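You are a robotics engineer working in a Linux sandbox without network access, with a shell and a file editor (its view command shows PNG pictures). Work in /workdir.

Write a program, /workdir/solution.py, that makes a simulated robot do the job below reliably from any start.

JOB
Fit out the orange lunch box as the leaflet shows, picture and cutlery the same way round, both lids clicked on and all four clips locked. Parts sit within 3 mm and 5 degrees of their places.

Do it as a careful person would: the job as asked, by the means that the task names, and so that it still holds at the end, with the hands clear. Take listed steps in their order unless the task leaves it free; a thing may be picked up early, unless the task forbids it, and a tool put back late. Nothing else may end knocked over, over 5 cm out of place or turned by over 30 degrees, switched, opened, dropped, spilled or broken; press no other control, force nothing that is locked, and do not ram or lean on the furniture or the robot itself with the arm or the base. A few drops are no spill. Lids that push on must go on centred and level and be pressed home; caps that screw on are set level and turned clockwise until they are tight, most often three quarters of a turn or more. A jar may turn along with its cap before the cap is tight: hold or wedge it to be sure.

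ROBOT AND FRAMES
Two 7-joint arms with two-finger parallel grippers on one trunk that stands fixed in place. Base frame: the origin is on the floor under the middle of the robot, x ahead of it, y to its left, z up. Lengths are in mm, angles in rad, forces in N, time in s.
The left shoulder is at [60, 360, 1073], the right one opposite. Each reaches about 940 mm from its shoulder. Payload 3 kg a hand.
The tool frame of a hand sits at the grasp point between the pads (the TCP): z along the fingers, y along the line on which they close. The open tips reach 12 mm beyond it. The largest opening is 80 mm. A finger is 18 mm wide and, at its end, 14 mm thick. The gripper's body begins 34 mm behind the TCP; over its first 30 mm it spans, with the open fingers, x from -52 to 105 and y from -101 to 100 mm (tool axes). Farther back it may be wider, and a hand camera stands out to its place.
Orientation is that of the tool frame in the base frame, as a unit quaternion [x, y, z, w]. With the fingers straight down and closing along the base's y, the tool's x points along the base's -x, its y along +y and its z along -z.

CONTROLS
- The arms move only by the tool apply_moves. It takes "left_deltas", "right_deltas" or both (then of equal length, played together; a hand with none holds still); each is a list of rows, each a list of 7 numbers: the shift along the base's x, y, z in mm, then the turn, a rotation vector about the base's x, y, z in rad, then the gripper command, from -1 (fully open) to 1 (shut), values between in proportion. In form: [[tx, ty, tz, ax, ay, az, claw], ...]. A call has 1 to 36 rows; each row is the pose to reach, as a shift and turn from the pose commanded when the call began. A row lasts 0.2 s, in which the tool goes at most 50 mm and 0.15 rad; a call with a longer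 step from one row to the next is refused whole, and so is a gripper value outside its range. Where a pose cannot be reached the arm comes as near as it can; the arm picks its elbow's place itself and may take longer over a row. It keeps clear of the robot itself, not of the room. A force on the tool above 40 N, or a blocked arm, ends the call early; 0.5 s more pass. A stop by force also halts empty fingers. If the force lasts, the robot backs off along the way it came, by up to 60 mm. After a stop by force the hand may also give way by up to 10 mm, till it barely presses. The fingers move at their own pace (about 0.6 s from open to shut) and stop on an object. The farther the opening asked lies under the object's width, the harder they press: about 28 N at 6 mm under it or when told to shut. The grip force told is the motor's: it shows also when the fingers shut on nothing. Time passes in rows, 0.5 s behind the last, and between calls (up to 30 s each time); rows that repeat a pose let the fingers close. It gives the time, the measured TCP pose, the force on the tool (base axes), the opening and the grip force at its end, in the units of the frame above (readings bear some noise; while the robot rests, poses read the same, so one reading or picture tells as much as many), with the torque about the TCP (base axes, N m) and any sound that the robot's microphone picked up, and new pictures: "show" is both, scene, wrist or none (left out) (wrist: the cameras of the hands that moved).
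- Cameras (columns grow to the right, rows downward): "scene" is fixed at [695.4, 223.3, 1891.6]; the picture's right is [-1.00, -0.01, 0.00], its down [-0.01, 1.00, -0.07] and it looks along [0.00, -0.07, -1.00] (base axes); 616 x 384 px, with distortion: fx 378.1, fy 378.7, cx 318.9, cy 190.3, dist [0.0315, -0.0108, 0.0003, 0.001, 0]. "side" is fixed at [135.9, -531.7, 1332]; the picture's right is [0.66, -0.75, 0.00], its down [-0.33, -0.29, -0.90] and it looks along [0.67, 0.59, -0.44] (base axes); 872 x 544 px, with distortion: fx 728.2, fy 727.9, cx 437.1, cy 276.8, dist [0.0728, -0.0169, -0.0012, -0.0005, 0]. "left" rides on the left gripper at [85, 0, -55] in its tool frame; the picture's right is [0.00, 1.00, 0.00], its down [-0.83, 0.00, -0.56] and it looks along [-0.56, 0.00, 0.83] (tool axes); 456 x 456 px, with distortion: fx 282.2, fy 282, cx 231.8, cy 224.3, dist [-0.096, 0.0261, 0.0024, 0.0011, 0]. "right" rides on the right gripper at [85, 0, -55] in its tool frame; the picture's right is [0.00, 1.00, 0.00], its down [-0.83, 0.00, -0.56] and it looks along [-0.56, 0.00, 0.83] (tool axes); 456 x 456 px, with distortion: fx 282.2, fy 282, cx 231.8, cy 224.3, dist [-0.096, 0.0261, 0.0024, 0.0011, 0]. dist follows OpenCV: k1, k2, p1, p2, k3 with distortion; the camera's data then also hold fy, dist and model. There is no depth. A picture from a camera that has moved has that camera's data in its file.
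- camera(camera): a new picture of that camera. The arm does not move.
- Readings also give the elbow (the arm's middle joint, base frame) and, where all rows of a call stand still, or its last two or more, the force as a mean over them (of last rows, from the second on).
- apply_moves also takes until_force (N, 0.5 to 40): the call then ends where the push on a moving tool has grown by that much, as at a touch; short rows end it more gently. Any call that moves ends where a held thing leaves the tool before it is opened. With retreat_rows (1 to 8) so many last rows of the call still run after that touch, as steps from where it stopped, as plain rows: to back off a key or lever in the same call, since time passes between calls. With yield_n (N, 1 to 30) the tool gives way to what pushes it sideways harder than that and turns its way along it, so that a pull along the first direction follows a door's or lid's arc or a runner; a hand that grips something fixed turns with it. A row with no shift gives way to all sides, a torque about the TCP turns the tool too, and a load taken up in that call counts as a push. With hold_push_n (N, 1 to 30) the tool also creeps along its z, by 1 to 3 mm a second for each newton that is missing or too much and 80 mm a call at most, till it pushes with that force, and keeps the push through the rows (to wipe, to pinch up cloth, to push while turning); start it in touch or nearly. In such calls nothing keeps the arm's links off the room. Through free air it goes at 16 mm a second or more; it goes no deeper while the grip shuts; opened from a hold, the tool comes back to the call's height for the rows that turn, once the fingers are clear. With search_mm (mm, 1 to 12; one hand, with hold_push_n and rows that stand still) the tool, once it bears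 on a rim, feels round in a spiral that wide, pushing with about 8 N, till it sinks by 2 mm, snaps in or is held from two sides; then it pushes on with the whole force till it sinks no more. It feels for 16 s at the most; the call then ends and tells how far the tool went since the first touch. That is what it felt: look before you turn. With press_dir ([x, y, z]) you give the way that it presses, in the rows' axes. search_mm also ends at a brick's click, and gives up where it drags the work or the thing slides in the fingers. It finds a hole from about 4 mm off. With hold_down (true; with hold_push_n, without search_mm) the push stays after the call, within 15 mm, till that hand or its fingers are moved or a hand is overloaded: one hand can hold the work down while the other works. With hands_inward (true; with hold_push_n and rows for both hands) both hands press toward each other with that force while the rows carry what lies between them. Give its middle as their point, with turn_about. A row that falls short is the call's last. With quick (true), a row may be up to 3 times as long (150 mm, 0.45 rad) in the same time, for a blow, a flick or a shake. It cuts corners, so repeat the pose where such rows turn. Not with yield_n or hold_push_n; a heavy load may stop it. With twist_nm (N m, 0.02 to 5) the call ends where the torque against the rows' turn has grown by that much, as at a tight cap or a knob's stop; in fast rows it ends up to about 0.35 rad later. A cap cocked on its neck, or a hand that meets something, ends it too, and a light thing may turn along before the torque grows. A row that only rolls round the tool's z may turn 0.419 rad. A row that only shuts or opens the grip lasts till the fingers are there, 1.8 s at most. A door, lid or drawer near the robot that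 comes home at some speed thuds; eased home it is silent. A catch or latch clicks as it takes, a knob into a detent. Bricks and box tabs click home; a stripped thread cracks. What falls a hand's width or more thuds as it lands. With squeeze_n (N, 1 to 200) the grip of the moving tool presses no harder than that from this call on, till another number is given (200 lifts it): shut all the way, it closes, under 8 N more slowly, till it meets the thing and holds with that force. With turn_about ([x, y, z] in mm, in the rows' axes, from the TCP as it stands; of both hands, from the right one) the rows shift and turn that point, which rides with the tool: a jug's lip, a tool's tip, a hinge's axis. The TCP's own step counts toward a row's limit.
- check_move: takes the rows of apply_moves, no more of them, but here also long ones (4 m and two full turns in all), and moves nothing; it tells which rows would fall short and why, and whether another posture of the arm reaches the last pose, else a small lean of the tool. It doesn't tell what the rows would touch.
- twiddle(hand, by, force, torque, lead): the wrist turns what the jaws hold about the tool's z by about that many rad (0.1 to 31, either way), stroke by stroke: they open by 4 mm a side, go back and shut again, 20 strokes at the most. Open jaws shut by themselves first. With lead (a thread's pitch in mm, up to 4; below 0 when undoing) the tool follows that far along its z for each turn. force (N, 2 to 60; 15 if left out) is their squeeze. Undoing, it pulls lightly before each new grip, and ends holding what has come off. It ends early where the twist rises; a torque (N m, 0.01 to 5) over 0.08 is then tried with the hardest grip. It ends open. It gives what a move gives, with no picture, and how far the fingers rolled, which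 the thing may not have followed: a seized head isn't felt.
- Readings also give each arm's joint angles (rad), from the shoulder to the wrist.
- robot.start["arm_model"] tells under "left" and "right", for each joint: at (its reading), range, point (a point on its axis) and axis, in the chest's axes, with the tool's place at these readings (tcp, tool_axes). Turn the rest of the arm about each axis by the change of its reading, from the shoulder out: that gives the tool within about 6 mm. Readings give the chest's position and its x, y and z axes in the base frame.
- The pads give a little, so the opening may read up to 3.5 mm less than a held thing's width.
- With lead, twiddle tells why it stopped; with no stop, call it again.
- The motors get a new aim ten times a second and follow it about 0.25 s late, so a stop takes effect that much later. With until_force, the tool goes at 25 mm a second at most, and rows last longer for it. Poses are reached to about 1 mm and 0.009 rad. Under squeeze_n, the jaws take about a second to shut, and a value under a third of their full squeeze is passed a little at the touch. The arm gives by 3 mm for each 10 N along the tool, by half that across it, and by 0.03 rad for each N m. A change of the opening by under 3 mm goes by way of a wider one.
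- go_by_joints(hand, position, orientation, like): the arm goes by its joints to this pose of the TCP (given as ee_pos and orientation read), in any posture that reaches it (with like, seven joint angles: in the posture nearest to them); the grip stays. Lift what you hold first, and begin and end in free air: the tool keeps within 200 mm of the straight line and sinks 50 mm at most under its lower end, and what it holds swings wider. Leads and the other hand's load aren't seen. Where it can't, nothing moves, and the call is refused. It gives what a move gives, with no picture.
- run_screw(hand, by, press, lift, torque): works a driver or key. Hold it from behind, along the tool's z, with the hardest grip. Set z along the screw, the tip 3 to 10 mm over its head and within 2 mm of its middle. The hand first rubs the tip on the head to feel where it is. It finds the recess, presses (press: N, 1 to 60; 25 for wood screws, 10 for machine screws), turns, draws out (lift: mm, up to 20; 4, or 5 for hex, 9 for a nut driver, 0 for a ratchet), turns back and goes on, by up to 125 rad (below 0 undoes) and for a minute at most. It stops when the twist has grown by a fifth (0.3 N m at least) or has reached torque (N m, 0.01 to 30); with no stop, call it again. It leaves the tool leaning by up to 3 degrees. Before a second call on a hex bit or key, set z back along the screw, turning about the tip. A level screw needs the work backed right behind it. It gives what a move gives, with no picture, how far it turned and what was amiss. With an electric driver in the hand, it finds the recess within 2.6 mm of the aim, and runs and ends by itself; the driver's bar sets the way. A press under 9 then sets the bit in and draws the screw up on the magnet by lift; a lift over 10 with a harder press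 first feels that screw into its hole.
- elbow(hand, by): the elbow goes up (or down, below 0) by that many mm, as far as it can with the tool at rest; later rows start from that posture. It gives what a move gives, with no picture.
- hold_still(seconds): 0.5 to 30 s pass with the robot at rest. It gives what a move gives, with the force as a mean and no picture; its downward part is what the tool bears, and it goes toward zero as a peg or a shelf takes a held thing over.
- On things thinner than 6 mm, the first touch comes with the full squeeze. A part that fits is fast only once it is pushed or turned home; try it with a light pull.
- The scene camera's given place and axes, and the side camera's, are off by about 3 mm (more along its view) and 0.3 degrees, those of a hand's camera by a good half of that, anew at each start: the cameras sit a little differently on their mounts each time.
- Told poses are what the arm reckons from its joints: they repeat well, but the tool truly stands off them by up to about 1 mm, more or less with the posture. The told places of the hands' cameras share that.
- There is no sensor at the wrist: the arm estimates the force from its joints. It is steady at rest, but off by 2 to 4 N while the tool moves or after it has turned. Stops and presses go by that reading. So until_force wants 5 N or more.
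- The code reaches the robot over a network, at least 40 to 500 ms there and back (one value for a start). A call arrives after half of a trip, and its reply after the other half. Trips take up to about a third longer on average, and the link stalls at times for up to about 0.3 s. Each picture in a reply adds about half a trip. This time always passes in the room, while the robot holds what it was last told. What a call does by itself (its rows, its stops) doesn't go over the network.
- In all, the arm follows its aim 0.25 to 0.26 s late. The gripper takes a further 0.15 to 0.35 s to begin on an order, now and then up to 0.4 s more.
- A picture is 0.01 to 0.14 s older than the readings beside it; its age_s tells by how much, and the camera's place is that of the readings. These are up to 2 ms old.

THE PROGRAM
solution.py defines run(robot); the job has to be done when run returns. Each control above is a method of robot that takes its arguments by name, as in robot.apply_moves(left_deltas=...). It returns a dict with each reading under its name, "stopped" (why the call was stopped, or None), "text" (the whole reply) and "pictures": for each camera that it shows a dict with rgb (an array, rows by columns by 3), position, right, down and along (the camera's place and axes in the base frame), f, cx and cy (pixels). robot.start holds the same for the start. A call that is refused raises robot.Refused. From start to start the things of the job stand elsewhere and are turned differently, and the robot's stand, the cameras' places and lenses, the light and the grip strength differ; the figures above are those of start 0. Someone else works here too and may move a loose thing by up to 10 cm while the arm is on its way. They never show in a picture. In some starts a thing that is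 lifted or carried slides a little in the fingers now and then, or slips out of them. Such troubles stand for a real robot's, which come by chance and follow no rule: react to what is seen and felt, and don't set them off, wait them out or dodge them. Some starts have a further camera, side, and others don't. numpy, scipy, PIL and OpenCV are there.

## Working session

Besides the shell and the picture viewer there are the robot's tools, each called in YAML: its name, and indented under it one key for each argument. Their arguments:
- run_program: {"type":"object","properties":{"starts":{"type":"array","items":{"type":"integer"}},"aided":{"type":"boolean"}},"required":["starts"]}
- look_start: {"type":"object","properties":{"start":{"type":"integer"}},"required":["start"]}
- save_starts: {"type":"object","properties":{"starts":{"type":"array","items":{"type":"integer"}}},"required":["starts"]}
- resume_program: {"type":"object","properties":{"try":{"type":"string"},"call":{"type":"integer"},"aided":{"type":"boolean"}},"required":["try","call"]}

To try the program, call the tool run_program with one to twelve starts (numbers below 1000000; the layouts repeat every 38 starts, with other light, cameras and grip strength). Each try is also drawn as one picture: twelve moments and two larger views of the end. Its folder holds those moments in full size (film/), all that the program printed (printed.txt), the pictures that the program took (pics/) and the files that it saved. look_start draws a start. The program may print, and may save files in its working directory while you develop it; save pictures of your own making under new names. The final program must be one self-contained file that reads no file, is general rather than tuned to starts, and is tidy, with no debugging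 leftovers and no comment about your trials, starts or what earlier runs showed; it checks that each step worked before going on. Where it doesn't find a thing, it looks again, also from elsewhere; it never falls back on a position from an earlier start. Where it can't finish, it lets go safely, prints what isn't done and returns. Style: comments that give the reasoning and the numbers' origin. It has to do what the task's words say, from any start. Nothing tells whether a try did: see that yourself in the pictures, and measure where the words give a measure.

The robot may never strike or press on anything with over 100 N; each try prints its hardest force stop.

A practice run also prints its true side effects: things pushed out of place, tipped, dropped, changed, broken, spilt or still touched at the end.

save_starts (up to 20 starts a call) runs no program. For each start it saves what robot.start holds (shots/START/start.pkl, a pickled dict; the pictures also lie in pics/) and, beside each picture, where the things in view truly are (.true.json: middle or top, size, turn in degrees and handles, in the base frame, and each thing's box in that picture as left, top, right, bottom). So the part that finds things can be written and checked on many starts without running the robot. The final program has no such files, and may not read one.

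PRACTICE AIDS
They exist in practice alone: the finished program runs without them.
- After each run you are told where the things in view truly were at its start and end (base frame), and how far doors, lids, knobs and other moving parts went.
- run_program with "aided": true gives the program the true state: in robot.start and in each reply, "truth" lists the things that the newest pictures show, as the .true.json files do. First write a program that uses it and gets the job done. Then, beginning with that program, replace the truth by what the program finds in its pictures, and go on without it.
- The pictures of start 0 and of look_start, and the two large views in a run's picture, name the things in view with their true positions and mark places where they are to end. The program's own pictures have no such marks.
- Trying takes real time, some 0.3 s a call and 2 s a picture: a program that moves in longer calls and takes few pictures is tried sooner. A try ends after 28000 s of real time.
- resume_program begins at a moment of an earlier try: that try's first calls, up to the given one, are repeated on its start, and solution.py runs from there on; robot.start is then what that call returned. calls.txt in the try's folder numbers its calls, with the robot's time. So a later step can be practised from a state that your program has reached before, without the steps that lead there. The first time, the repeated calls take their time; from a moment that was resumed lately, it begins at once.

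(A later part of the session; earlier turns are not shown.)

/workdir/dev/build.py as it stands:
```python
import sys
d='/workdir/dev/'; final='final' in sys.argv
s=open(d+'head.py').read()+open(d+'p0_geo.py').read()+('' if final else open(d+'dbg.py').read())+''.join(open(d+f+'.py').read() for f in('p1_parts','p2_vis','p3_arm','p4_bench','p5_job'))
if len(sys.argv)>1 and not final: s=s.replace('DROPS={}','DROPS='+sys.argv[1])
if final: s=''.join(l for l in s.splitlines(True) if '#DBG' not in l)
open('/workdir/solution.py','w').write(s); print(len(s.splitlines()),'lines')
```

```bash
cd /workdir/dev && cat p5_job.py
```

```text
# ----------------------------------------------------------------------- job

HOVER = 80       # from here a part is in the middle of the hand camera's picture
CARRY = 70       # a carried part's underside over the board: 20 mm over the box's rim
TRIES = 6        # at each step

# Free places on the board, within both arms' reach, for handing a part over.
HAND_OVER = [(x, y) for x in (-75, -60, -88) for y in (-180, -165, -195, -150)]


@dataclass
class Held:
    part: Part
    grip: Grip
    pose: np.ndarray     # the part's pose in the tool frame
    source: np.ndarray   # where it was taken from


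class Job:
    def __init__(self, robot):
        self.robot = robot
        self.heard = []
        self.arms = [Arm(robot, name, self.heard) for name in ("left", "right")]
        self.arm = self.arms[0]   # the one at work; the other rests
        self.bench = Bench(pose(700, 0, 770))   # until the box is seen: a bench in front of the robot
        self.held = None
        self.placed = set()       # parts seen in their places
        self.clicked = set()      # lids and clips heard to take
        self.tries = Counter()    # by step
        self.misses = Counter()   # by arm and grip

    # ---- moving

    def room(self, without=None):
        """A function that tells how far a hand, with its load, keeps from everything else."""
        gap = self.bench.clearance(without)

        def at(arm, tool, opening):
            balls = arm.balls(tool, opening)
            if self.held:
                load = placed(tool @ self.held.pose, np.vstack([corners(b) for b in self.held.part.blocks]))
                balls = np.r_[balls, np.c_[load, np.zeros(len(load))]]
            return gap(balls)
        return at

    def routes(self, start, target):
        """Straight; else over the top; else with the hand turned in the open, in front of the box."""
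        yield [target]
        for rise, drop in itertools.product((0, 50, 120), repeat=2):
            up, down = raised(start, rise), raised(target, drop)
            yield [up, down, target]
            for x, y in ((-60, -200), (-220, -300), (-220, -100)):
                gate = placed(self.bench.frame, (x, y, 0))[:2]
                yield [up, *(pose(*gate - end[:2, 3]) @ end for end in (up, down)), down, target]

    def travel(self, target, opening=None):
        """Take the working hand to a pose by a way that keeps 8 mm clear, or as clear as its ends are."""
        arm, room = self.arm, self.room()
        width = arm.width if opening is None else max(arm.width, opening)
        need = min(9, room(arm, arm.aim, width), room(arm, target, width)) - 1
        for route in self.routes(arm.aim, target):
            if all(arm.reaches(row, slack=5) and room(arm, row, width) > need
                   for row in arm.path([arm.aim, *route], 12)):
                arm.opening = arm.opening if opening is None else opening
                return arm.cruise(route, step=30 if self.held else 45)
        raise Trouble(f"no free way for the {arm.name} arm")

    def free_arms(self):
        """The working arm, then the other unless a load ties the work to the first."""
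        return [self.arm] + [arm for arm in self.arms if arm is not self.arm and not self.held]

    def use(self, arm):
        if arm is not self.arm:
            self.travel(self.arm.rest)
            self.arm = arm

    # ---- looking

    def look_at(self, point, height):
        """A picture of a point, from about that far over it, by whichever hand gets there."""
        room = self.room()
        for back in (0, 40, 80, 120, 170):
            for arm in self.free_arms():
                way = (arm.shoulder - point) * [1, 1, 0]
                for yaw, aside in itertools.product((0, -30, 30), (0, 50, 100)):
                    tool = hand(*point + back * way / np.linalg.norm(way) + [0, aside, height + back / 2], yaw)
                    if arm.reaches(tool) and room(arm, tool, 80) > 10:
                        self.use(arm)
                        self.travel(tool, None if self.held else 80)
                        return self.without_load(arm.look())
        return None

    def without_load(self, view):
        if self.held:
            view.hidden |= view.cover(map(corners, self.held.part.blocks), self.arm.pose @ self.held.pose, 3)
        return view

    def first_views(self):
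        """The pictures at the start; then new ones with the arms drawn back, and from along the bench."""
        pictures = self.robot.start["pictures"]
        yield from [arm.view(pictures[arm.name]) for arm in self.arms]
        yield View(pictures["scene"])
        for arm in self.arms:
            arm.move(hand(arm.rest[0, 3], *arm.aim[1:3, 3]))
        yield View(self.robot.camera(camera="scene")["pictures"]["scene"])
        for y in (400, 200, 50):
            self.arm.move(hand(550, y, 1080))
            yield self.arm.look()

    def feel_board(self):
        """How much higher the board is than it looked. The shallow grips need
        that to half a millimetre, which only a touch gives."""
        tool = self.fingertips_to([self.bench.frame @ hand(-95, 0, TIPS)], 15)
        touched = self.arm.feel(tool, beyond=7)
        error = (self.arm.pose - tool)[2, 3]
        log('board', error)  #DBG
        self.arm.move(raised(tool, CARRY), step=25)
        return error if touched and abs(error) < 4 else 0.0

    def find_box(self):
        bench = self.bench
        if not any(bench.update(view, BOX) for view in self.first_views()):
            raise Trouble("the orange box is nowhere to be seen")
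        for near in (False, True):
            box = bench.where[BOX]
            bench.frame = bench.where[BOX] = pose(*box[:3, 3], wrapped(yaw_of(box), 180))
            if not near:
                self.arm = self.arms[1]
                self.use(self.arms[0])
                view = self.look_at(box[:3, 3], 170)
                bench.where[BOX], match, _ = view.fit(BOX, bench.frame, (10, 10, 10, 0.3, 0.3, 5))
                if match < MATCH:
                    raise Trouble("the orange box is not where it seemed to be")
        bench.frame = bench.where[BOX] = raised(bench.frame, self.feel_board())
        # Its outline is the same both ways round; the cradles tell the cutlery end.
        turned = bench.frame @ pose(yaw=180)
        log('roughness', view.roughness(CRADLES, turned), view.roughness(CRADLES, bench.frame), to_vector(bench.frame)); ORIGIN[:] = bench.frame[:3, 3]  #DBG
        if view.roughness(CRADLES, turned) > 1.5 * view.roughness(CRADLES, bench.frame):
            bench.where[BOX] = turned
        # The board's holders are the first places to look; no part is gripped unseen.
        bench.where.update({part: bench.frame @ pose(*part.holder) for part in PARTS if part.holder})

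    def search(self, needed):
        """Look over the work area, spot by spot, until every part's place is known."""
        bench = self.bench
        spots = [(20, -330), (0, -160), (0, 0), (90, -330), (0, -450), (-70, -300), (0, 250), (110, -450), (0, 420)]
        for spot, height in [(spot, height) for height in (190, 110) for spot in spots]:
            missing = [part for part in PARTS if part not in bench.where]
            if not missing or (height < 190 and needed not in missing):
                break
            view = self.look_at(placed(bench.frame, (*spot, 0)), height)
            for part in missing if view else ():
                bench.update(view, part)
        if needed not in bench.where:
            raise Trouble(f"the {needed.name} is nowhere to be seen")

    def goal(self, part):
        """Where a part belongs. The tub lid goes where the tub is, and then they go together."""
        if part is TUB_LID and TUB_LID not in self.clicked:
            return self.bench.where[TUB] @ relative(TUB.goal, TUB_LID.goal)
        return self.bench.where[BOX] @ part.goal

    def inspect(self, latest=None):
        """Look into the box and note which parts are in their places. The job allows 3 mm
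        and 5 degrees; part of that is kept for the camera's error, and more for the latest part."""
        bench = self.bench
        view = self.look_at(bench.where[BOX][:3, 3], 160)
        if view is None or not (bench.holds(LID) or bench.update(view, BOX)):
            raise Trouble("the box is out of sight")
        for part in [LID] if bench.holds(LID) else reversed(CONTENTS):
            if not bench.holds(part) or (part is TUB and bench.holds(TUB_LID)):
                continue
            self.placed.discard(part)
            if not bench.update(view, part):
                continue
            if part in self.clicked:   # a lid hides what it is on, but shows where that is
                base, seen = BOX if part is LID else TUB, bench.where[part]
                bench.shift(base, seen @ relative(part.goal, base.goal))
                bench.shift(part, seen)
            off, turned = min((apart(goal, bench.where[part]) for goal in part.turns(self.goal(part))),
                              key=lambda errors: errors[1])
            log('INSPECT', part.name, '%.1f mm %.1f deg' % (off, turned), to_vector(relative(self.goal(part), bench.where[part])))  #DBG
            if off < min(3, (1.7 if part is latest else 2.3) + 0.3 * self.tries[part]) and turned < 3.5:
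                self.placed.add(part)
        for clip, hinge in CLIPS.items() if LID in self.placed else ():
            red = sample(view.score("red"), view.project(placed(bench.where[LID] @ hinge, OPEN_CLIP))).mean()
            self.placed.discard(clip)
            if red < 0.7 and (clip in self.clicked or self.tries[clip] > 2):
                self.placed.add(clip)

    # ---- taking and putting

    def effort(self, arm, grip, tool, opening, room):
        """How awkward it is to take or leave a part with the tool there; infinite where it can't be done."""
        poses = tool, tool @ pose(z=-HOVER), raised(tool, 20)
        if not all(map(arm.reaches, poses)):
            return np.inf
        gap = min(room(arm, at, opening) for at in poses)
        if gap < -1.2:   # about what the places are known to
            return np.inf
        return (grip.cost + max(0, arm.stretch(tool) - 660) / 15 + max(0, 1 - gap)
                + abs(arm.twist(tool)[1]) / 100 + 3 * self.misses[arm, grip])

    def ways_in(self, part, room):
        """The arms and grips that can put a part in its place, each with the effort."""
        for arm, grip in itertools.product(self.arms, part.grips):
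            effort = min(self.effort(arm, grip, goal @ np.linalg.inv(grip.hang), grip.leave, room)
                         for goal in part.turns(self.bench.where[BOX] @ part.goal))
            if effort < np.inf:
                yield effort + (arm is not self.arm) / 2, arm, grip

    def ranked(self, frame, ways, room):
        """Those of these ways that can take a part at this pose, the easiest first."""
        ways = [(more + self.effort(arm, grip, frame @ grip.tool, grip.enter, room), arm, grip)
                for more, arm, grip in ways]
        return sorted((way for way in ways if way[0] < np.inf), key=lambda way: way[0])

    def free_spots(self, part, room):
        """Poses on the board from which a part can be put in, each with the effort."""
        gap, ways = self.bench.clearance(part), list(self.ways_in(part, room))
        body = np.vstack([corners(cuboid) for cuboid in part.blocks]) + [0, 0, 6]
        for (x, y), yaw in itertools.product(HAND_OVER, range(0, 360, 30)):
            spot = self.bench.frame @ pose(x, y, yaw=yaw)
            if gap(np.c_[placed(spot, body), np.full(len(body), 4)]) > 0:
                yield from [(effort, spot) for effort, _, _ in self.ranked(spot, ways, room)[:1]]

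    def best_spot(self, arm, grip, spots, room):
        """The easiest of these spots to set a part down on, or None."""
        efforts = [more + self.effort(arm, grip, spot @ np.linalg.inv(grip.hang), grip.leave, room)
                   for more, spot in spots]
        return spots[np.argmin(efforts)][1] if min(efforts, default=np.inf) < np.inf else None

    def plan(self, part):
        """The arm and grip to take a part with, and where to set it down if they can't put it in."""
        at, room = self.bench.where[part], self.room(part)
        for _, arm, grip in self.ranked(at, self.ways_in(part, room), room):
            if part is not TUB_LID or lean(at) < 3 or self.bench.holds(part):   # its grip is too shallow for a tilt
                return arm, grip, None
        spots = list(self.free_spots(part, room))
        for _, arm, grip in self.ranked(at, itertools.product([0], self.arms, part.spare_grips + part.grips), room):
            if (spot := self.best_spot(arm, grip, spots, room)) is not None:
                return arm, grip, spot
        return None

    def approach(self, part):
        """Bring a hand over a part and see that it is still there, for it may
        have been moved while the arm was on its way. Gives the plan."""
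        bench = self.bench
        for _ in range(5):
            self.search(part)
            expected, plan = bench.where[part], self.plan(part)
            if plan is None:   # perhaps it was seen poorly
                if view := self.look_at(expected[:3, 3], 110):
                    bench.update(view, part)
                continue
            arm, grip, spot = plan
            log('PLAN', part.name, arm.name, to_vector(grip.tool @ DOWN), grip.width, None if spot is None else to_vector(relative(bench.frame, spot)))  #DBG
            self.use(arm)
            self.travel(expected @ grip.tool @ pose(z=-HOVER), grip.enter)
            if (bench.update(arm.look(), part) and max(apart(expected, bench.where[part])) < 6
                    and self.ranked(bench.where[part], [(0, arm, grip)], self.room(part))):
                return plan
        raise Trouble(f"neither hand can take the {part.name} as it lies")

    def take(self, part):
        """Pick a part up; gives the spot to hand it over at, or None if it can go straight in."""
        bench = self.bench
        arm, grip, spot = self.approach(part)
        tool = bench.where[part] @ grip.tool
        beside = tool @ pose(x=grip.butt)
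        arm.move(beside @ pose(z=-24))
        if arm.feel(beside):
            if relative(beside, arm.pose)[2, 3] < -2:
                self.misses[arm, grip] += 1
                raise Trouble(f"the fingers met something over the {part.name}")
            tool = tool @ pose(z=relative(tool, arm.pose)[2, 3] - 0.7)   # off the surface it lies on
            arm.move(tool)
        if grip.butt:
            arm.move(tool @ pose(x=-1.5), step=2)
        arm.fingers(grip.hold)
        if not grip.sound(arm.width):
            self.misses[arm, grip] += 1
            width = arm.width
            arm.fingers(grip.enter)
            raise Trouble(f"the grip on the {part.name} reads {width} mm instead of {grip.width}")
        source = bench.where.pop(part)
        x, _, z = relative(arm.pose, source @ grip.tool)[:3, 3]
        self.held = Held(part, grip, pose(0 if grip.butt else x, 0, z) @ grip.hang, source)
        self.placed.discard(part)
        arm.move(raised(arm.aim, 20), step=7)
        arm.move(arm.aim @ pose(z=(CARRY - 15) / arm.aim[2, 2]), step=25)   # back the way the hand came
        return spot

    def check_load(self, view):
        """Measure how the part sits in the hand; tells whether that worked. It is taken
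        to sit nearly as it was gripped, unless a slide between the pads fits clearly better."""
        held, tool = self.held, self.arm.pose
        if held.grip.empty(self.arm.width):
            raise Trouble(f"the {held.part.name} has slipped out")
        if not held.grip.sound(self.arm.width):
            return False
        if held.part is DIVIDER:   # it is seen edge-on, and its slot seats it however it hangs
            return True
        model = SEEN_IN_HAND.get(held.part, held.part)

        def fit(guess, doubt):
            return view.align(model.colour, lambda at: view.outline(model, at @ held.pose), guess, doubt, view.hidden)

        firm = fit(tool, (0.3, 1, 1, 1, 0.4, 1))
        slid = max((fit(tool @ pose(pitch=pitch), (2, 1, 4, 3, 4, 2)) for pitch in (0, 4, -4, 9, -9, 18, -18)),
                   key=lambda result: round(result[1], 2))
        frame, match, _ = slid if slid[1] > firm[1] + 0.08 or held.part is LID else firm
        log('  in hand', held.part.name, '%.2f slid %.2f' % (firm[1], slid[1]), to_vector(relative(tool, firm[0])), to_vector(relative(tool, slid[0])))  #DBG
        if match > MATCH:
            held.pose = relative(tool, frame) @ held.pose
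        return match > MATCH

    def holding_at(self, frames):
        """The easiest tool pose that holds the load at one of these poses."""
        tools = [frame @ np.linalg.inv(self.held.pose) for frame in frames]
        return min(tools, key=lambda tool: (not self.arm.reaches(tool), abs(self.arm.twist(tool)[1])))

    def let_go(self):
        arm, held = self.arm, self.held
        self.bench.where[held.part] = arm.pose @ held.pose
        self.held = None
        if held.part is TUB_LID and self.bench.holds(TUB_LID):
            # Opened inside the box's rim, 50 mm high, the fingers would wedge and lift the box.
            arm.move(raised(arm.aim, self.bench.frame[2, 3] + 51 + TIPS - arm.aim[2, 3]), step=3)
        arm.fingers(held.grip.leave)
        arm.move(arm.aim @ pose(x=held.grip.butt, z=-5), arm.aim @ pose(x=held.grip.butt, z=-45), step=15)

    def set_down(self, spot):
        """Set the load down on the board, where the other hand, or a better grip, can take it."""
        arm = self.arm
        self.travel(raised(self.holding_at([spot]), CARRY))
        if self.check_load(arm.look()):   # otherwise it feels for the board from up here
            arm.move(raised(self.holding_at([spot]), 12), step=25)
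        arm.feel(self.holding_at([spot]), beyond=5)
        self.let_go()

    def put_aside(self):
        """Put the load back where it came from, if it lay well there; else on a free spot."""
        arm, held, spot = self.arm, self.held, None
        if self.bench.in_box(held.source[:3, 3]) or lean(held.source) > 3:
            self.held = None
            room = self.room()
            spot = self.best_spot(arm, held.grip, list(self.free_spots(held.part, room)), room)
            self.held = held
        self.set_down(held.source if spot is None else spot)

    def give_up(self):
        """Lower the load onto whatever is under it."""
        self.arm.feel(raised(self.arm.aim, self.bench.frame[2, 3] - self.arm.aim[2, 3]))
        self.let_go()

    def put_in(self):
        """Lower the load into its place, aiming by one picture that shows both."""
        arm, bench, part = self.arm, self.bench, self.held.part
        for _ in range(4):
            expected = self.holding_at(part.turns(self.goal(part)))
            self.travel(raised(expected, CARRY))
            view = arm.look()
            if not self.check_load(view):
                raise Trouble(f"the {part.name} doesn't sit in the hand as it should")
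            bases = (BOX, TUB) if part is TUB_LID else (BOX,)
            if not all(bench.confirm(self.without_load(view), base) for base in bases):
                self.inspect()
                if self.to_do()[0] is not part:
                    raise Trouble("the box's contents have shifted")
                continue
            target = self.holding_at(part.turns(self.goal(part)))
            arm.move(raised(target, part.entry), step=20)
            self.heard.clear()
            arm.feel(target, beyond=4)
            short = arm.pose[2, 3] - target[2, 3]
            log('PUT', part.name, 'short %.1f' % short, (arm.pose - target)[:2, 3], self.heard)  #DBG
            self.note_snap(part)
            if short < part.guided or part in self.clicked:
                if part not in LIDS:
                    arm.settle(raised(target, short + 0.8))
                return self.let_go()
            arm.move(raised(arm.aim, CARRY - short), step=15)
        raise Trouble(f"the {part.name} does not go in")

    # ---- lids and clips

    def note_snap(self, lid):
        """A lid snaps as it takes and pops as it comes off again."""
        for sound in self.heard:
            if sound == "snap":
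                self.clicked.add(lid)
            elif sound == "pop":
                self.clicked.discard(lid)

    def fingertips_to(self, tools, height, opening=0):
        """Bring the fingertips to stand that far short of the first pose that an arm reaches, and give it."""
        for tool, arm in itertools.product(tools, self.free_arms()):
            if arm.reaches(tool) and arm.reaches(tool @ pose(z=-height)):
                self.use(arm)
                self.travel(tool @ pose(z=-height), opening)
                if abs(arm.width - opening) > 2:
                    arm.fingers(opening)
                self.heard.clear()
                return tool
        raise Trouble("it is out of reach")

    def fingertips_on(self, lid, frame, opening=0):
        """The same for the middle of a lid's top, with the least turn of the hand."""
        top = corners(lid.blocks[0])[:, 2].max()
        tools = [frame @ hand(z=top + TIPS, yaw=yaw) for yaw in range(0, 360, 90)]
        return self.fingertips_to(sorted(tools, key=lambda tool: apart(tool, self.arm.aim)[1]), 20, opening)

    def press_home(self, lid):
        tool = self.fingertips_on(lid, self.goal(lid))
        for force in (TOUCH, 12, 20):
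            self.arm.feel(raised(tool, 2), beyond=5 + force / 2, force=force)
            log('PRESS', lid.name, 'short %.1f' % (self.arm.pose - tool)[2, 3], self.heard)  #DBG
            self.arm.move(raised(tool, 12), step=6)
            self.note_snap(lid)
            if lid in self.clicked:
                return

    def slide_tub_lid(self):
        """No finger fits beside the tub's lid, but two fingertips on top take it along,
        and the tub too once it has clicked. The arm's give turns 1 mm into 3 N."""
        arm, lid = self.arm, self.bench.where[TUB_LID]
        goal = min(TUB_LID.turns(self.goal(TUB_LID)), key=lambda frame: apart(frame, lid)[1])
        lid = pose(*lid[:3, 3], yaw_of(lid))
        arm.feel(self.fingertips_on(TUB_LID, lid, opening=20), beyond=6)
        start = raised(arm.aim, -1)
        end = goal @ relative(lid, start)
        arm.move(start, raised(end, (start - end)[2, 3]), step=1)
        arm.move(raised(arm.aim, 20), step=5)
        self.note_snap(TUB_LID)

    def lock(self, clip):
        """Wipe a clip down with shut fingers, 0.7 mm clear of where it ends, so that its catch takes it;
        on a second try, push it home. Where the arm is too short, the hand slants as little as it can."""
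        yaw = wrapped(yaw_of(self.bench.where[LID]), 180)
        hinge = self.bench.where[LID] @ CLIPS[clip]
        outward = hinge[:3, 0]
        bulk = np.abs(outward @ pose(yaw=yaw)[:3, :2]) @ (9, 14.5)   # the shut fingers' half sizes
        tool = self.fingertips_to(
            [hand(*placed(hinge, (CLIP_LIP + 0.7 + bulk, aside, -16.5)), yaw, pitch) @ pose(z=-TIPS)
             for pitch in range(0, 21, 2) for aside in (0, 15, -15)], 37)
        self.arm.feel(tool, force=15)
        for _ in range(8 if self.tries[clip] > 1 else 0):
            if "click" not in self.heard:
                self.arm.feel(pose(*-0.5 * outward) @ self.arm.aim, force=15)
        away = pose(*4 * outward) @ self.arm.aim   # so as not to brush it open again
        self.arm.move(away, away @ pose(z=-42), step=12)
        log('CLIP', clip, self.heard)  #DBG
        self.note_snap(LID)
        # The first clip often stays a degree open until the opposite one centres the lid; then both click.
        silent = [other for other in CLIPS if self.tries[other] and other not in self.clicked | {clip}]
        self.clicked.update([clip, *silent][:self.heard.count("click")])

    # ---- the whole job

    def to_do(self):
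        """What is not done yet, in the leaflet's order."""
        steps = [part for part in PARTS
                 if part not in self.placed or (part in LIDS and part not in self.clicked)]
        return steps + sorted((clip for clip in CLIPS if clip not in self.placed), key=lambda clip: self.tries[clip])

    def fetch(self, part):
        for _ in range(3):
            spot = self.take(part)
            if spot is None:
                return self.put_in()
            self.set_down(spot)
        raise Trouble(f"no grip on the {part.name} fits into the box")

    def do(self, step):
        at = self.bench.where.get(step)
        if step in CLIPS:
            self.lock(step)
        elif step is TUB_LID and at is not None and apart(at, self.goal(step))[0] < 20 and lean(at) < 12:
            self.slide_tub_lid()
        elif step not in self.placed | self.clicked:
            self.fetch(step)
        if step in LIDS and step not in self.clicked:
            self.press_home(step)
        self.inspect(latest=step)

    def recover(self):
        """After trouble: put down what is held, get the hand into the open, and see what has changed."""
        arm, held = self.arm, self.held
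        arm.fingers(arm.opening)   # if the load has just left them, they are still closing
        if held and not held.grip.empty(arm.width):
            self.put_aside()
        self.held = None
        arm.move(raised(arm.aim, max(5, self.bench.frame[2, 3] + 110 - arm.aim[2, 3])), step=15)
        if held:
            below = np.r_[(arm.pose @ held.pose)[:2, 3], self.bench.frame[2, 3]]
            if view := self.look_at(below, 170):
                self.bench.update(view, held.part)
        self.inspect()

    def attempt(self, action, *arguments):
        """Tells whether the action went without trouble."""
        try:
            action(*arguments)
        except (Trouble, self.robot.Refused) as trouble:
            print(trouble)
            log('TROUBLE', trouble)  #DBG
            return False
        return True

    def run(self):
        if not any(self.attempt(self.find_box) for _ in range(2)):
            return
        while self.to_do() and self.tries[step := self.to_do()[0]] < TRIES:
            self.tries[step] += 1
            log('STEP', getattr(step, 'name', step))  #DBG
            if not (self.attempt(self.do, step) or any(self.attempt(self.recover) for _ in range(3))):
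                break
        if self.held:
            self.attempt(self.give_up)
        self.attempt(self.travel, self.arm.rest)


def run(robot):
    job = Job(robot)
    hook(job)  #DBG
    job.run()
    left = [getattr(step, "name", step) for step in job.to_do()]
    print("Not done: " + ", ".join(left) if left else "The lunch box is fitted out and locked.")
```

```bash
cd /workdir/dev && python3 build.py && cat lg ev && cat ld.py && ls ../runs | tail -12
```

```text
1375 lines
#!/bin/bash
# lg RUN : the log, shortened
cat /workdir/runs/$1*/log.txt | sed 's/stopped in row \([0-9]*\).*changed by.*/TOUCH\1/; s/  */ /g; s/\[ /[/g; s/ \]/]/g; s/-0\. /0 /g; s/0\. /0 /g; s/lunch //' 
#!/bin/bash
# ev RUN : events on one line each step
./lg $1 | grep -E "^(STEP|INSPECT|PUT|PRESS|CLIP|TROUBLE)" | sed 's/^INSPECT \(.*\) \([0-9.]*\) mm \([0-9.]*\) deg.*/I:\1 \2\/\3/; s/^PUT .* short \([-0-9.]*\) \[.*\] /put \1 /; s/^PRESS .* short/press/; s/^CLIP [a-z]* clip//; s/ \[\]//' | tr '\n' ';' | sed "s/;STEP/\nSTEP/g; s/;I:box lid 0.0\/0.0//g" | sed -z "s/\nSTEP \([a-z]*\) clip;/ \1/g"; echo
import pickle,glob,os,json,time
from tr import *
from mont import mont
for f in ('p0_geo','p1_parts','p2_vis','p3_arm','p4_bench'): exec(open(f'/workdir/dev/{f}.py').read())
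np.set_printoptions(suppress=True,precision=2,linewidth=200)
def toolof(rep,h):
    T=pose(*rep[h+'_ee_pos']); T[:3,:3]=Rotation.from_quat(rep[h+'_orientation']).as_matrix(); return T
def draw(v,im=None,k=2):
    if im is None: im=cv2.resize((v.rgb[:,:,::-1]*255*(1-.4*v.hidden[:,:,None])).astype(np.uint8),None,fx=k,fy=k,interpolation=cv2.INTER_CUBIC)
    if not hasattr(v,'last'): return im
    px,n,o,f,s,m=v.last
    for p,ff,ss,mm in zip(px,f,s,m):
        q=((p+.5)*k).astype(int)
        if ss and 0<=q[0]<im.shape[1] and 0<=q[1]<im.shape[0]: im[q[1],q[0]]=(0,255,0) if mm else (255,0,255); im[q[1]-1,q[0]]=im[q[1],q[0]]
    return im
def getview(s,i):
    st,REC=pickle.load(open(f'/workdir/runs/014_start{s}/rec.pkl','rb')); X,Y,_=truth(s)['orange lunch box']['centre']
    h,tag,rep,rr=REC[i];T=toolof(rep,h); v=View(rr['pictures'][h],placed(T,CAMERA_AT))
    T0=toolof(st,h); e=View(st['pictures'][h],placed(T0,CAMERA_AT)).camera_error(T0,80); v.eye=placed(T,CAMERA_AT+e); v.hidden|=v.cover(finger_solids(80),T,3)
    return v,pose(X,Y,769)
def rect(v,P,z,ys,xs,k=10,grid=5):
    y=np.arange(ys[1],ys[0],-1/k);x=np.arange(xs[1],xs[0],-1/k); G=np.stack([*np.meshgrid(x,y,indexing='ij'),np.full((len(x),len(y)),z)],-1)
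    im=np.ascontiguousarray((np.clip(cv2.remap(v.rgb,v.project(placed(P,G)).astype(np.float32),None,cv2.INTER_CUBIC),0,1)[:,:,::-1]*255).astype(np.uint8))
    for gy in range(int(np.ceil(ys[0]/grid))*grid,int(ys[1]),grid):
        if gy%10==0: cv2.putText(im,str(gy),(int((ys[1]-gy)*k)-8,10),0,.35,(255,255,255))
        for gx in range(int(np.ceil(xs[0]/grid))*grid,int(xs[1]),grid):
            cv2.circle(im,(int(round((ys[1]-gy)*k)),int(round((xs[1]-gx)*k))),1,(255,255,0),-1)
            if gx%10==0: cv2.putText(im,str(gx),(0,int((xs[1]-gx)*k)+3),0,.35,(255,255,255))
    return im

NAMES={BOX:('orange lunch box',25),LID:('balloon lunch box lid',5),DIVIDER:('lunch box divider',22),TUB:('pickle tub',16),TUB_LID:('pickle tub lid',6),FORK:('small fork',2),SPOON:('small spoon',3)}
def err(part,P,TT):
    n,h=NAMES[part]; t=TT[n]
    return np.r_[placed(P,[0,0,h])-t['centre'],wrapped(yaw_of(P)-t['yaw']-90,180 if part.symmetric or part is BOX else 360),lean(P)-t['tilt']]
def log(*a): pass

def runview(run,i):
    """The i-th LOOK of a run, as the program saw it, and the bench frame's origin."""
    d=glob.glob(f'/workdir/runs/{run}*')[0]; h,T,w,errs,O=pickle.load(open(d+'/shots.pkl','rb'))[i]
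    f=[x for x in sorted(glob.glob(d+'/pics/*.png')) if not os.path.basename(x).startswith('000') and ('left' in x or 'right' in x)][i]
    p=json.load(open(f[:-4]+'.json')); p['rgb']=cv2.imread(f)[:,:,::-1]
    v=View(p,placed(T,CAMERA_AT+np.median(errs,axis=0))); v.hidden|=v.cover([PALM,*finger_solids(w)],T,2); v.tool=T; v.file=f
    return v,pose(*O)
def overlay(v,part,F,k=3,half=(300,300),at=None):
    im=cv2.resize((v.rgb[:,:,::-1]*255).astype(np.uint8),None,fx=k,fy=k,interpolation=cv2.INTER_CUBIC)
    for p in v.project(v.outline(part,F)[0]): cv2.circle(im,tuple(((p+.5)*k).astype(int).tolist()),0,(0,255,255),1)
    c=(v.project(F[:3,3] if at is None else placed(F,at))*k).astype(int)-half; c=np.maximum(c,0)
    return im[c[1]:c[1]+2*half[1],c[0]:c[0]+2*half[0]][::-1,::-1]

def looks(run):
    """Truth logged at each LOOK: {i: {name: (x,y,z,yaw,tilt)}}"""
    out={}
    for l in open(glob.glob(f'/workdir/runs/{run}*')[0]+'/log.txt'):
        if l.startswith('  LOOK'):
            a=l.split('|'); out[int(a[0].split()[1])]={b.split()[0]:np.array([float(x.lstrip('yt')) for x in b.split()[1:]]) for b in a[1:]}
    return out

def followed(pattern,runs='0[23]*'):
    """(run, look index, line) for each LOOK followed by a log line that matches."""
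    out=[]
    for d in sorted(glob.glob(f'/workdir/runs/{runs}')):
        if not os.path.exists(d+'/shots.pkl') or not os.path.exists(d+'/log.txt'): continue
        i=None
        for l in open(d+'/log.txt'):
            if l.startswith('  LOOK'): i=int(l.split()[1])
            elif re.search(pattern,l) and i is not None: out.append((os.path.basename(d),i,l.strip())); i=None
    return out
042_start73
042_start74
042_start75
042_start76
042_start77
043_start68
044_start100
044_start101
044_start102
044_start103
044_start104
044_start105
```

run_program:
  starts: [106,107,108,109]
  aided: true

```text
start 106: the program ran to its end; ended at 357 s after 229 calls; force stops 0; side effects: none; picture: runs/045_start106/film.png
truly, at the start (base frame, mm): lunch box divider middle [680.0, -75.0, 791.0], turned -90.0 degrees; pickle tub middle [716.0, -353.0, 776.0], turned 73.0 degrees; small spoon middle [647.0, -200.0, 784.0], turned -90.0 degrees; small fork middle [605.0, -200.0, 783.0], turned -90.0 degrees; pickle tub lid middle [721.0, -240.0, 775.0], turned -90.0 degrees; balloon lunch box lid middle [675.0, 335.0, 799.0], turned -90.0 degrees; orange lunch box right end clip middle [675.0, 221.0, 805.0], turned to 110.0 degrees (shut 0.0, open 110.0); orange lunch box middle [685.0, 85.0, 794.0], turned -90.0 degrees; orange lunch box near side clip middle [600.0, 335.0, 805.0], turned to 110.0 degrees (shut 0.0, open 110.0); lunch box work board middle [665.0, 85.0, 779.0], turned -90.0 degrees; orange lunch box far side clip middle [750.0, 335.0, 805.0], turned to 110.0 degrees (shut 0.0, open 110.0); lunch box leaflet middle [879.0, 99.0, 893.0], turned -90.0 degrees; orange lunch box left end clip middle [675.0, 448.0, 805.0], turned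 to 110.0 degrees (shut 0.0, open 110.0); purple lunch box left end clip middle [695.0, -530.0, 932.0], turned to -0.0 degrees (shut 0.0, open 110.0); purple lunch box near side clip middle [635.0, -634.0, 932.0], turned to -0.0 degrees (shut 0.0, open 110.0); pink lunch box right end clip middle [1017.0, 66.0, 870.0], turned to -0.0 degrees (shut 0.0, open 110.0)
truly, at the end (base frame, mm): lunch box divider middle [687.0, 67.0, 794.0], turned -90.0 degrees; pickle tub middle [684.0, 30.0, 788.0], turned 89.0 degrees; small spoon middle [705.0, 121.0, 792.0], turned -90.0 degrees; small fork middle [665.0, 122.0, 791.0], turned -91.0 degrees; pickle tub lid middle [684.0, 30.0, 807.0], turned -91.0 degrees; balloon lunch box lid middle [685.0, 85.0, 820.0], turned -90.0 degrees; purple lunch box near side clip middle [635.0, -634.0, 932.0], turned to -0.0 degrees (shut 0.0, open 110.0); purple lunch box left end clip middle [695.0, -530.0, 932.0], turned to -0.0 degrees (shut 0.0, open 110.0); purple lunch box lid middle [700.0, -630.0, 941.0], turned -87.0 degrees; purple lunch box middle [700.0, -630.0, 915.0], turned -87.0 degrees; purple lunch box far side clip middle [764.0, -627.0, 932.0], turned to -0.0 degrees (shut 0.0, open 110.0); purple lunch box right end clip middle [705.0, -731.0, 932.0], turned to -0.0 degrees (shut 0.0, open 110.0); orange lunch box left end clip middle [685.0, 190.0, 812.0], turned to 0.2 degrees (shut 0.0, open 110.0)
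truly, parts that move: orange lunch box right end clip turns from 0 (shut) to 110 (open) degrees: 110 at the start, 0.2 to 110 on the way, 0.3 at the end; orange lunch box near side clip turns from 0 (shut) to 110 (open) degrees: 110 at the start, 0.5 to 110 on the way, 0.5 at the end; orange lunch box far side clip turns from 0 (shut) to 110 (open) degrees: 110 at the start, 0.2 to 110 on the way, 0.3 at the end; orange lunch box left end clip turns from 0 (shut) to 110 (open) degrees: 110 at the start, 0.2 to 110 on the way, 0.2 at the end; purple lunch box left end clip turns from 0 (shut) to 110 (open) degrees: -0 at the start, -0 to -0 on the way, -0 at the end; purple lunch box near side clip turns from 0 (shut) to 110 (open) degrees: -0 at the start, -0 to -0 on the way, -0 at the end; pink lunch box right end clip turns from 0 (shut) to 110 (open) degrees: -0 at the start, -0 to -0 on the way, -0 at the end; purple lunch box far side clip turns from 0 (shut) to 110 (open) degrees: -0 at the start, -0 to -0 on the way, -0 at the end
The lunch box is fitted out and locked.

start 107: the program ran to its end; ended at 389 s after 252 calls; force stops 0; side effects: none; picture: runs/045_start107/film.png
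truly, at the start (base frame, mm): lunch box divider middle [680.0, 25.0, 791.0], turned -90.0 degrees; pickle tub middle [816.0, -100.0, 776.0], turned -25.0 degrees; small spoon middle [647.0, -100.0, 784.0], turned -90.0 degrees; small fork middle [605.0, -100.0, 783.0], turned -90.0 degrees; pickle tub lid middle [763.0, -256.0, 766.0], turned 166.0 degrees; balloon lunch box lid middle [675.0, 435.0, 799.0], turned -90.0 degrees; purple lunch box left end clip middle [695.0, -430.0, 932.0], turned to -0.0 degrees (shut 0.0, open 110.0); orange lunch box middle [685.0, 185.0, 794.0], turned -90.0 degrees; orange lunch box right end clip middle [675.0, 322.0, 805.0], turned to 110.0 degrees (shut 0.0, open 110.0); lunch box work board middle [665.0, 185.0, 779.0], turned -90.0 degrees; purple lunch box near side clip middle [636.0, -533.0, 932.0], turned to -0.0 degrees (shut 0.0, open 110.0); lunch box leaflet middle [879.0, 199.0, 893.0], turned -90.0 degrees; purple lunch box lid middle [700.0, -530.0, 941.0], turned -87.0 degrees; orange lunch box near side clip middle [600.0, 435.0, 805.0], turned to 110.0 degrees (shut 0.0, open 110.0); purple lunch box middle [700.0, -530.0, 915.0], turned -87.0 degrees; orange lunch box far side clip middle [750.0, 435.0, 805.0], turned to 110.0 degrees (shut 0.0, open 110.0)
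truly, at the end (base frame, mm): lunch box divider middle [686.0, 166.0, 794.0], turned -90.0 degrees; pickle tub middle [687.0, 130.0, 788.0], turned 91.0 degrees; small spoon middle [704.0, 219.0, 792.0], turned -90.0 degrees; small fork middle [665.0, 220.0, 791.0], turned -90.0 degrees; pickle tub lid middle [687.0, 130.0, 806.0], turned 91.0 degrees; balloon lunch box lid middle [685.0, 183.0, 820.0], turned -89.0 degrees; purple lunch box near side clip middle [636.0, -533.0, 932.0], turned to -0.0 degrees (shut 0.0, open 110.0); purple lunch box left end clip middle [695.0, -430.0, 932.0], turned to -0.0 degrees (shut 0.0, open 110.0); purple lunch box lid middle [700.0, -530.0, 941.0], turned -87.0 degrees; purple lunch box middle [700.0, -530.0, 915.0], turned -87.0 degrees; orange lunch box left end clip middle [683.0, 288.0, 812.0], turned to 0.2 degrees (shut 0.0, open 110.0); purple lunch box far side clip middle [764.0, -527.0, 932.0], turned to -0.0 degrees (shut 0.0, open 110.0); orange lunch box near side clip middle [619.0, 182.0, 811.0], turned to 0.4 degrees (shut 0.0, open 110.0); lunch box work board middle [665.0, 185.0, 779.0], turned -90.0 degrees
truly, parts that move: purple lunch box left end clip turns from 0 (shut) to 110 (open) degrees: -0 at the start, -0 to -0 on the way, -0 at the end; orange lunch box right end clip turns from 0 (shut) to 110 (open) degrees: 110 at the start, 0.2 to 110 on the way, 0.2 at the end; purple lunch box near side clip turns from 0 (shut) to 110 (open) degrees: -0 at the start, -0 to -0 on the way, -0 at the end; orange lunch box near side clip turns from 0 (shut) to 110 (open) degrees: 110 at the start, 0.4 to 110 on the way, 0.4 at the end; orange lunch box far side clip turns from 0 (shut) to 110 (open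) degrees: 110 at the start, 0.3 to 110 on the way, 0.3 at the end; purple lunch box far side clip turns from 0 (shut) to 110 (open) degrees: -0 at the start, -0 to -0 on the way, -0 at the end; pink lunch box right end clip turns from 0 (shut) to 110 (open) degrees: -0 at the start, -0 to -0 on the way, -0 at the end; orange lunch box left end clip turns from 0 (shut) to 110 (open) degrees: 110 at the start, 0.2 to 110 on the way, 0.2 at the end
The lunch box is fitted out and locked.

start 108: the program ran to its end; ended at 324 s after 216 calls; force stops 0; side effects: none; picture: runs/045_start108/film.png
truly, at the start (base frame, mm): lunch box divider middle [680.0, -25.0, 791.0], turned -90.0 degrees; pickle tub middle [721.0, -100.0, 785.0], turned -90.0 degrees; small spoon middle [647.0, -150.0, 784.0], turned -90.0 degrees; small fork middle [605.0, -150.0, 783.0], turned -90.0 degrees; pickle tub lid middle [803.0, -182.0, 769.0], turned -87.0 degrees; balloon lunch box lid middle [675.0, 385.0, 799.0], turned -90.0 degrees; purple lunch box left end clip middle [695.0, -480.0, 932.0], turned to -0.0 degrees (shut 0.0, open 110.0); orange lunch box middle [685.0, 135.0, 794.0], turned -90.0 degrees; orange lunch box right end clip middle [675.0, 272.0, 805.0], turned to 110.0 degrees (shut 0.0, open 110.0); lunch box work board middle [665.0, 135.0, 779.0], turned -90.0 degrees; purple lunch box near side clip middle [636.0, -583.0, 932.0], turned to -0.0 degrees (shut 0.0, open 110.0); orange lunch box near side clip middle [600.0, 385.0, 805.0], turned to 110.0 degrees (shut 0.0, open 110.0); purple lunch box lid middle [700.0, -580.0, 941.0], turned -87.0 degrees; purple lunch box middle [700.0, -580.0, 915.0], turned -87.0 degrees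; lunch box leaflet middle [879.0, 149.0, 893.0], turned -90.0 degrees; orange lunch box far side clip middle [750.0, 385.0, 805.0], turned to 110.0 degrees (shut 0.0, open 110.0)
truly, at the end (base frame, mm): lunch box divider middle [686.0, 117.0, 794.0], turned -90.0 degrees; pickle tub middle [685.0, 82.0, 788.0], turned -89.0 degrees; small spoon middle [705.0, 172.0, 792.0], turned -90.0 degrees; small fork middle [665.0, 172.0, 791.0], turned -91.0 degrees; pickle tub lid middle [686.0, 82.0, 807.0], turned -89.0 degrees; balloon lunch box lid middle [685.0, 135.0, 820.0], turned -90.0 degrees; purple lunch box near side clip middle [636.0, -583.0, 932.0], turned to -0.0 degrees (shut 0.0, open 110.0); purple lunch box left end clip middle [695.0, -480.0, 932.0], turned to -0.0 degrees (shut 0.0, open 110.0); purple lunch box lid middle [700.0, -580.0, 941.0], turned -87.0 degrees; purple lunch box middle [700.0, -580.0, 915.0], turned -87.0 degrees; purple lunch box far side clip middle [764.0, -577.0, 932.0], turned to -0.0 degrees (shut 0.0, open 110.0); orange lunch box left end clip middle [685.0, 240.0, 812.0], turned to 0.2 degrees (shut 0.0, open 110.0); orange lunch box near side clip middle [620.0, 135.0, 811.0], turned to 0.5 degrees (shut 0.0, open 110.0)
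truly, parts that move: purple lunch box left end clip turns from 0 (shut) to 110 (open) degrees: -0 at the start, -0 to -0 on the way, -0 at the end; orange lunch box right end clip turns from 0 (shut) to 110 (open) degrees: 110 at the start, 0.2 to 110 on the way, 0.3 at the end; purple lunch box near side clip turns from 0 (shut) to 110 (open) degrees: -0 at the start, -0 to -0 on the way, -0 at the end; orange lunch box near side clip turns from 0 (shut) to 110 (open) degrees: 110 at the start, 0.5 to 110 on the way, 0.5 at the end; orange lunch box far side clip turns from 0 (shut) to 110 (open) degrees: 110 at the start, 0.1 to 110 on the way, 0.3 at the end; purple lunch box far side clip turns from 0 (shut) to 110 (open) degrees: -0 at the start, -0 to -0 on the way, -0 at the end; orange lunch box left end clip turns from 0 (shut) to 110 (open) degrees: 110 at the start, 0.2 to 110 on the way, 0.2 at the end; right bench cupboard door turns from 0 (shut) to 108 (open) degrees: 0 at the start, 0 to 0 on the way, 0 at the end
The lunch box is fitted out and locked.

start 109: the program ran to its end; ended at 450 s after 298 calls; force stops 0; side effects: none; picture: runs/045_start109/film.png
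truly, at the start (base frame, mm): lunch box divider middle [780.0, 75.0, 791.0], turned -90.0 degrees; pickle tub middle [791.0, -176.0, 781.0], turned 45.0 degrees; small spoon middle [747.0, -50.0, 784.0], turned -90.0 degrees; small fork middle [705.0, -50.0, 783.0], turned -90.0 degrees; pickle tub lid middle [894.0, -98.0, 771.0], turned -157.0 degrees; balloon lunch box lid middle [775.0, 485.0, 799.0], turned -90.0 degrees; purple lunch box left end clip middle [795.0, -380.0, 932.0], turned to -0.0 degrees (shut 0.0, open 110.0); orange lunch box middle [785.0, 235.0, 794.0], turned -90.0 degrees; orange lunch box right end clip middle [775.0, 371.0, 805.0], turned to 110.0 degrees (shut 0.0, open 110.0); purple lunch box lid middle [800.0, -480.0, 941.0], turned -87.0 degrees; lunch box work board middle [765.0, 235.0, 779.0], turned -90.0 degrees; purple lunch box middle [800.0, -480.0, 915.0], turned -87.0 degrees; orange lunch box near side clip middle [700.0, 485.0, 805.0], turned to 110.0 degrees (shut 0.0, open 110.0)
truly, at the end (base frame, mm): lunch box divider middle [785.0, 217.0, 794.0], turned -90.0 degrees; pickle tub middle [783.0, 181.0, 788.0], turned 90.0 degrees; small spoon middle [804.0, 271.0, 792.0], turned -90.0 degrees; small fork middle [764.0, 271.0, 791.0], turned -91.0 degrees; pickle tub lid middle [784.0, 181.0, 807.0], turned 90.0 degrees; balloon lunch box lid middle [784.0, 235.0, 820.0], turned -90.0 degrees; purple lunch box lid middle [800.0, -480.0, 941.0], turned -87.0 degrees; purple lunch box left end clip middle [795.0, -380.0, 932.0], turned to -0.0 degrees (shut 0.0, open 110.0); purple lunch box middle [800.0, -480.0, 915.0], turned -87.0 degrees; orange lunch box near side clip middle [718.0, 235.0, 811.0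], turned to 0.4 degrees (shut 0.0, open 110.0)
truly, parts that move: purple lunch box left end clip turns from 0 (shut) to 110 (open) degrees: -0 at the start, -0 to -0 on the way, -0 at the end; orange lunch box right end clip turns from 0 (shut) to 110 (open) degrees: 110 at the start, 0.2 to 110 on the way, 0.2 at the end; orange lunch box near side clip turns from 0 (shut) to 110 (open) degrees: 110 at the start, 0.2 to 110 on the way, 0.4 at the end; orange lunch box far side clip turns from 0 (shut) to 110 (open) degrees: 110 at the start, 0.2 to 110 on the way, 0.3 at the end; pink lunch box right end clip turns from 0 (shut) to 110 (open) degrees: -0 at the start, -0 to -0 on the way, -0 at the end; orange lunch box left end clip turns from 0 (shut) to 110 (open) degrees: 110 at the start, 0.2 to 110 on the way, 0.2 at the end; right bench cupboard door turns from 0 (shut) to 108 (open) degrees: 0 at the start, 0 to 0 on the way, 0 at the end; white basket handle turns from 0 (shut) to 180 (open) degrees: -0 at the start, -0 to -0 on the way, -0 at the end
The lunch box is fitted out and locked.
```

```bash
cd /workdir/dev && for s in 106 107 108 109; do echo == $s; ./ev 045_start$s; done
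```

```text
== 106
STEP divider;put -0.1;I:divider 0.5/0.4
STEP tub;put -1.5;I:tub 0.6/0.8;I:divider 0.4/0.4
STEP tub lid;put -1.3;press -0.5 ['snap'];I:tub lid 1.8/0.1;I:divider 0.4/0.3
STEP fork;put -0.8;I:fork 1.0/0.6;I:tub lid 1.7/0.2;I:divider 1.0/0.2
STEP spoon;put -0.5;I:spoon 0.5/0.1;I:fork 1.0/0.6;I:tub lid 1.6/0.2;I:divider 1.0/0.2
STEP box lid;put -1.2;press 0.4 ['snap'] near far ['click', 'click'] right ['click'] left ['click'];
== 107
STEP divider;put -0.1;I:divider 1.1/0.1
STEP tub;put -0.9;I:tub 0.5/0.2;I:divider 0.8/0.0
STEP tub lid;put -1.0;press -0.1;press -0.3;press -1.4 ['snap'];I:tub lid 1.9/0.2;I:divider 1.7/0.1
STEP fork;put -0.2;I:fork 0.7/0.3;I:tub lid 1.8/0.2;I:divider 1.7/0.0
STEP spoon;put -0.7;I:spoon 1.2/0.0;I:fork 0.7/0.2;I:tub lid 1.7/0.2;I:divider 1.8/0.0
STEP box lid;put 0.2;press 0.6 near far right ['click', 'click', 'click'] left ['click'];
== 108
STEP divider;put -0.1;I:divider 0.4/0.3
STEP tub;put -0.4;I:tub 0.2/0.6;I:divider 0.3/0.3
STEP tub lid;put -0.9;press 0.1 ['snap'];I:tub lid 0.9/0.8;I:divider 0.6/0.3
STEP fork;put -1.0;I:fork 0.6/0.6;I:tub lid 1.1/0.7;I:divider 0.8/0.3
STEP spoon;put 0.0;I:spoon 0.6/0.2;I:fork 0.5/0.6;I:tub lid 0.8/0.7;I:divider 0.5/0.3
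STEP box lid;put -1.8;press 0.6 ['snap'] near far ['click', 'click'] right ['click'] left ['click'];
== 109
STEP divider;put 0.1;I:divider 0.6/0.1
STEP tub;put -0.6;I:tub 0.5/0.2;I:divider 0.5/0.1
STEP tub lid;put -0.4;press -0.1 ['snap'];I:tub lid 0.2/0.0;I:divider 0.7/0.1
STEP fork;put -0.1;I:fork 0.2/0.6;I:tub lid 0.3/0.2;I:divider 0.7/0.1
STEP spoon;put 0.2;I:spoon 0.4/0.3;I:fork 0.2/0.7;I:tub lid 0.3/0.0;I:divider 0.8/0.0
STEP box lid;put -0.6;press 0.5 near ['click'] far right ['click', 'click'] left ['click'];
```

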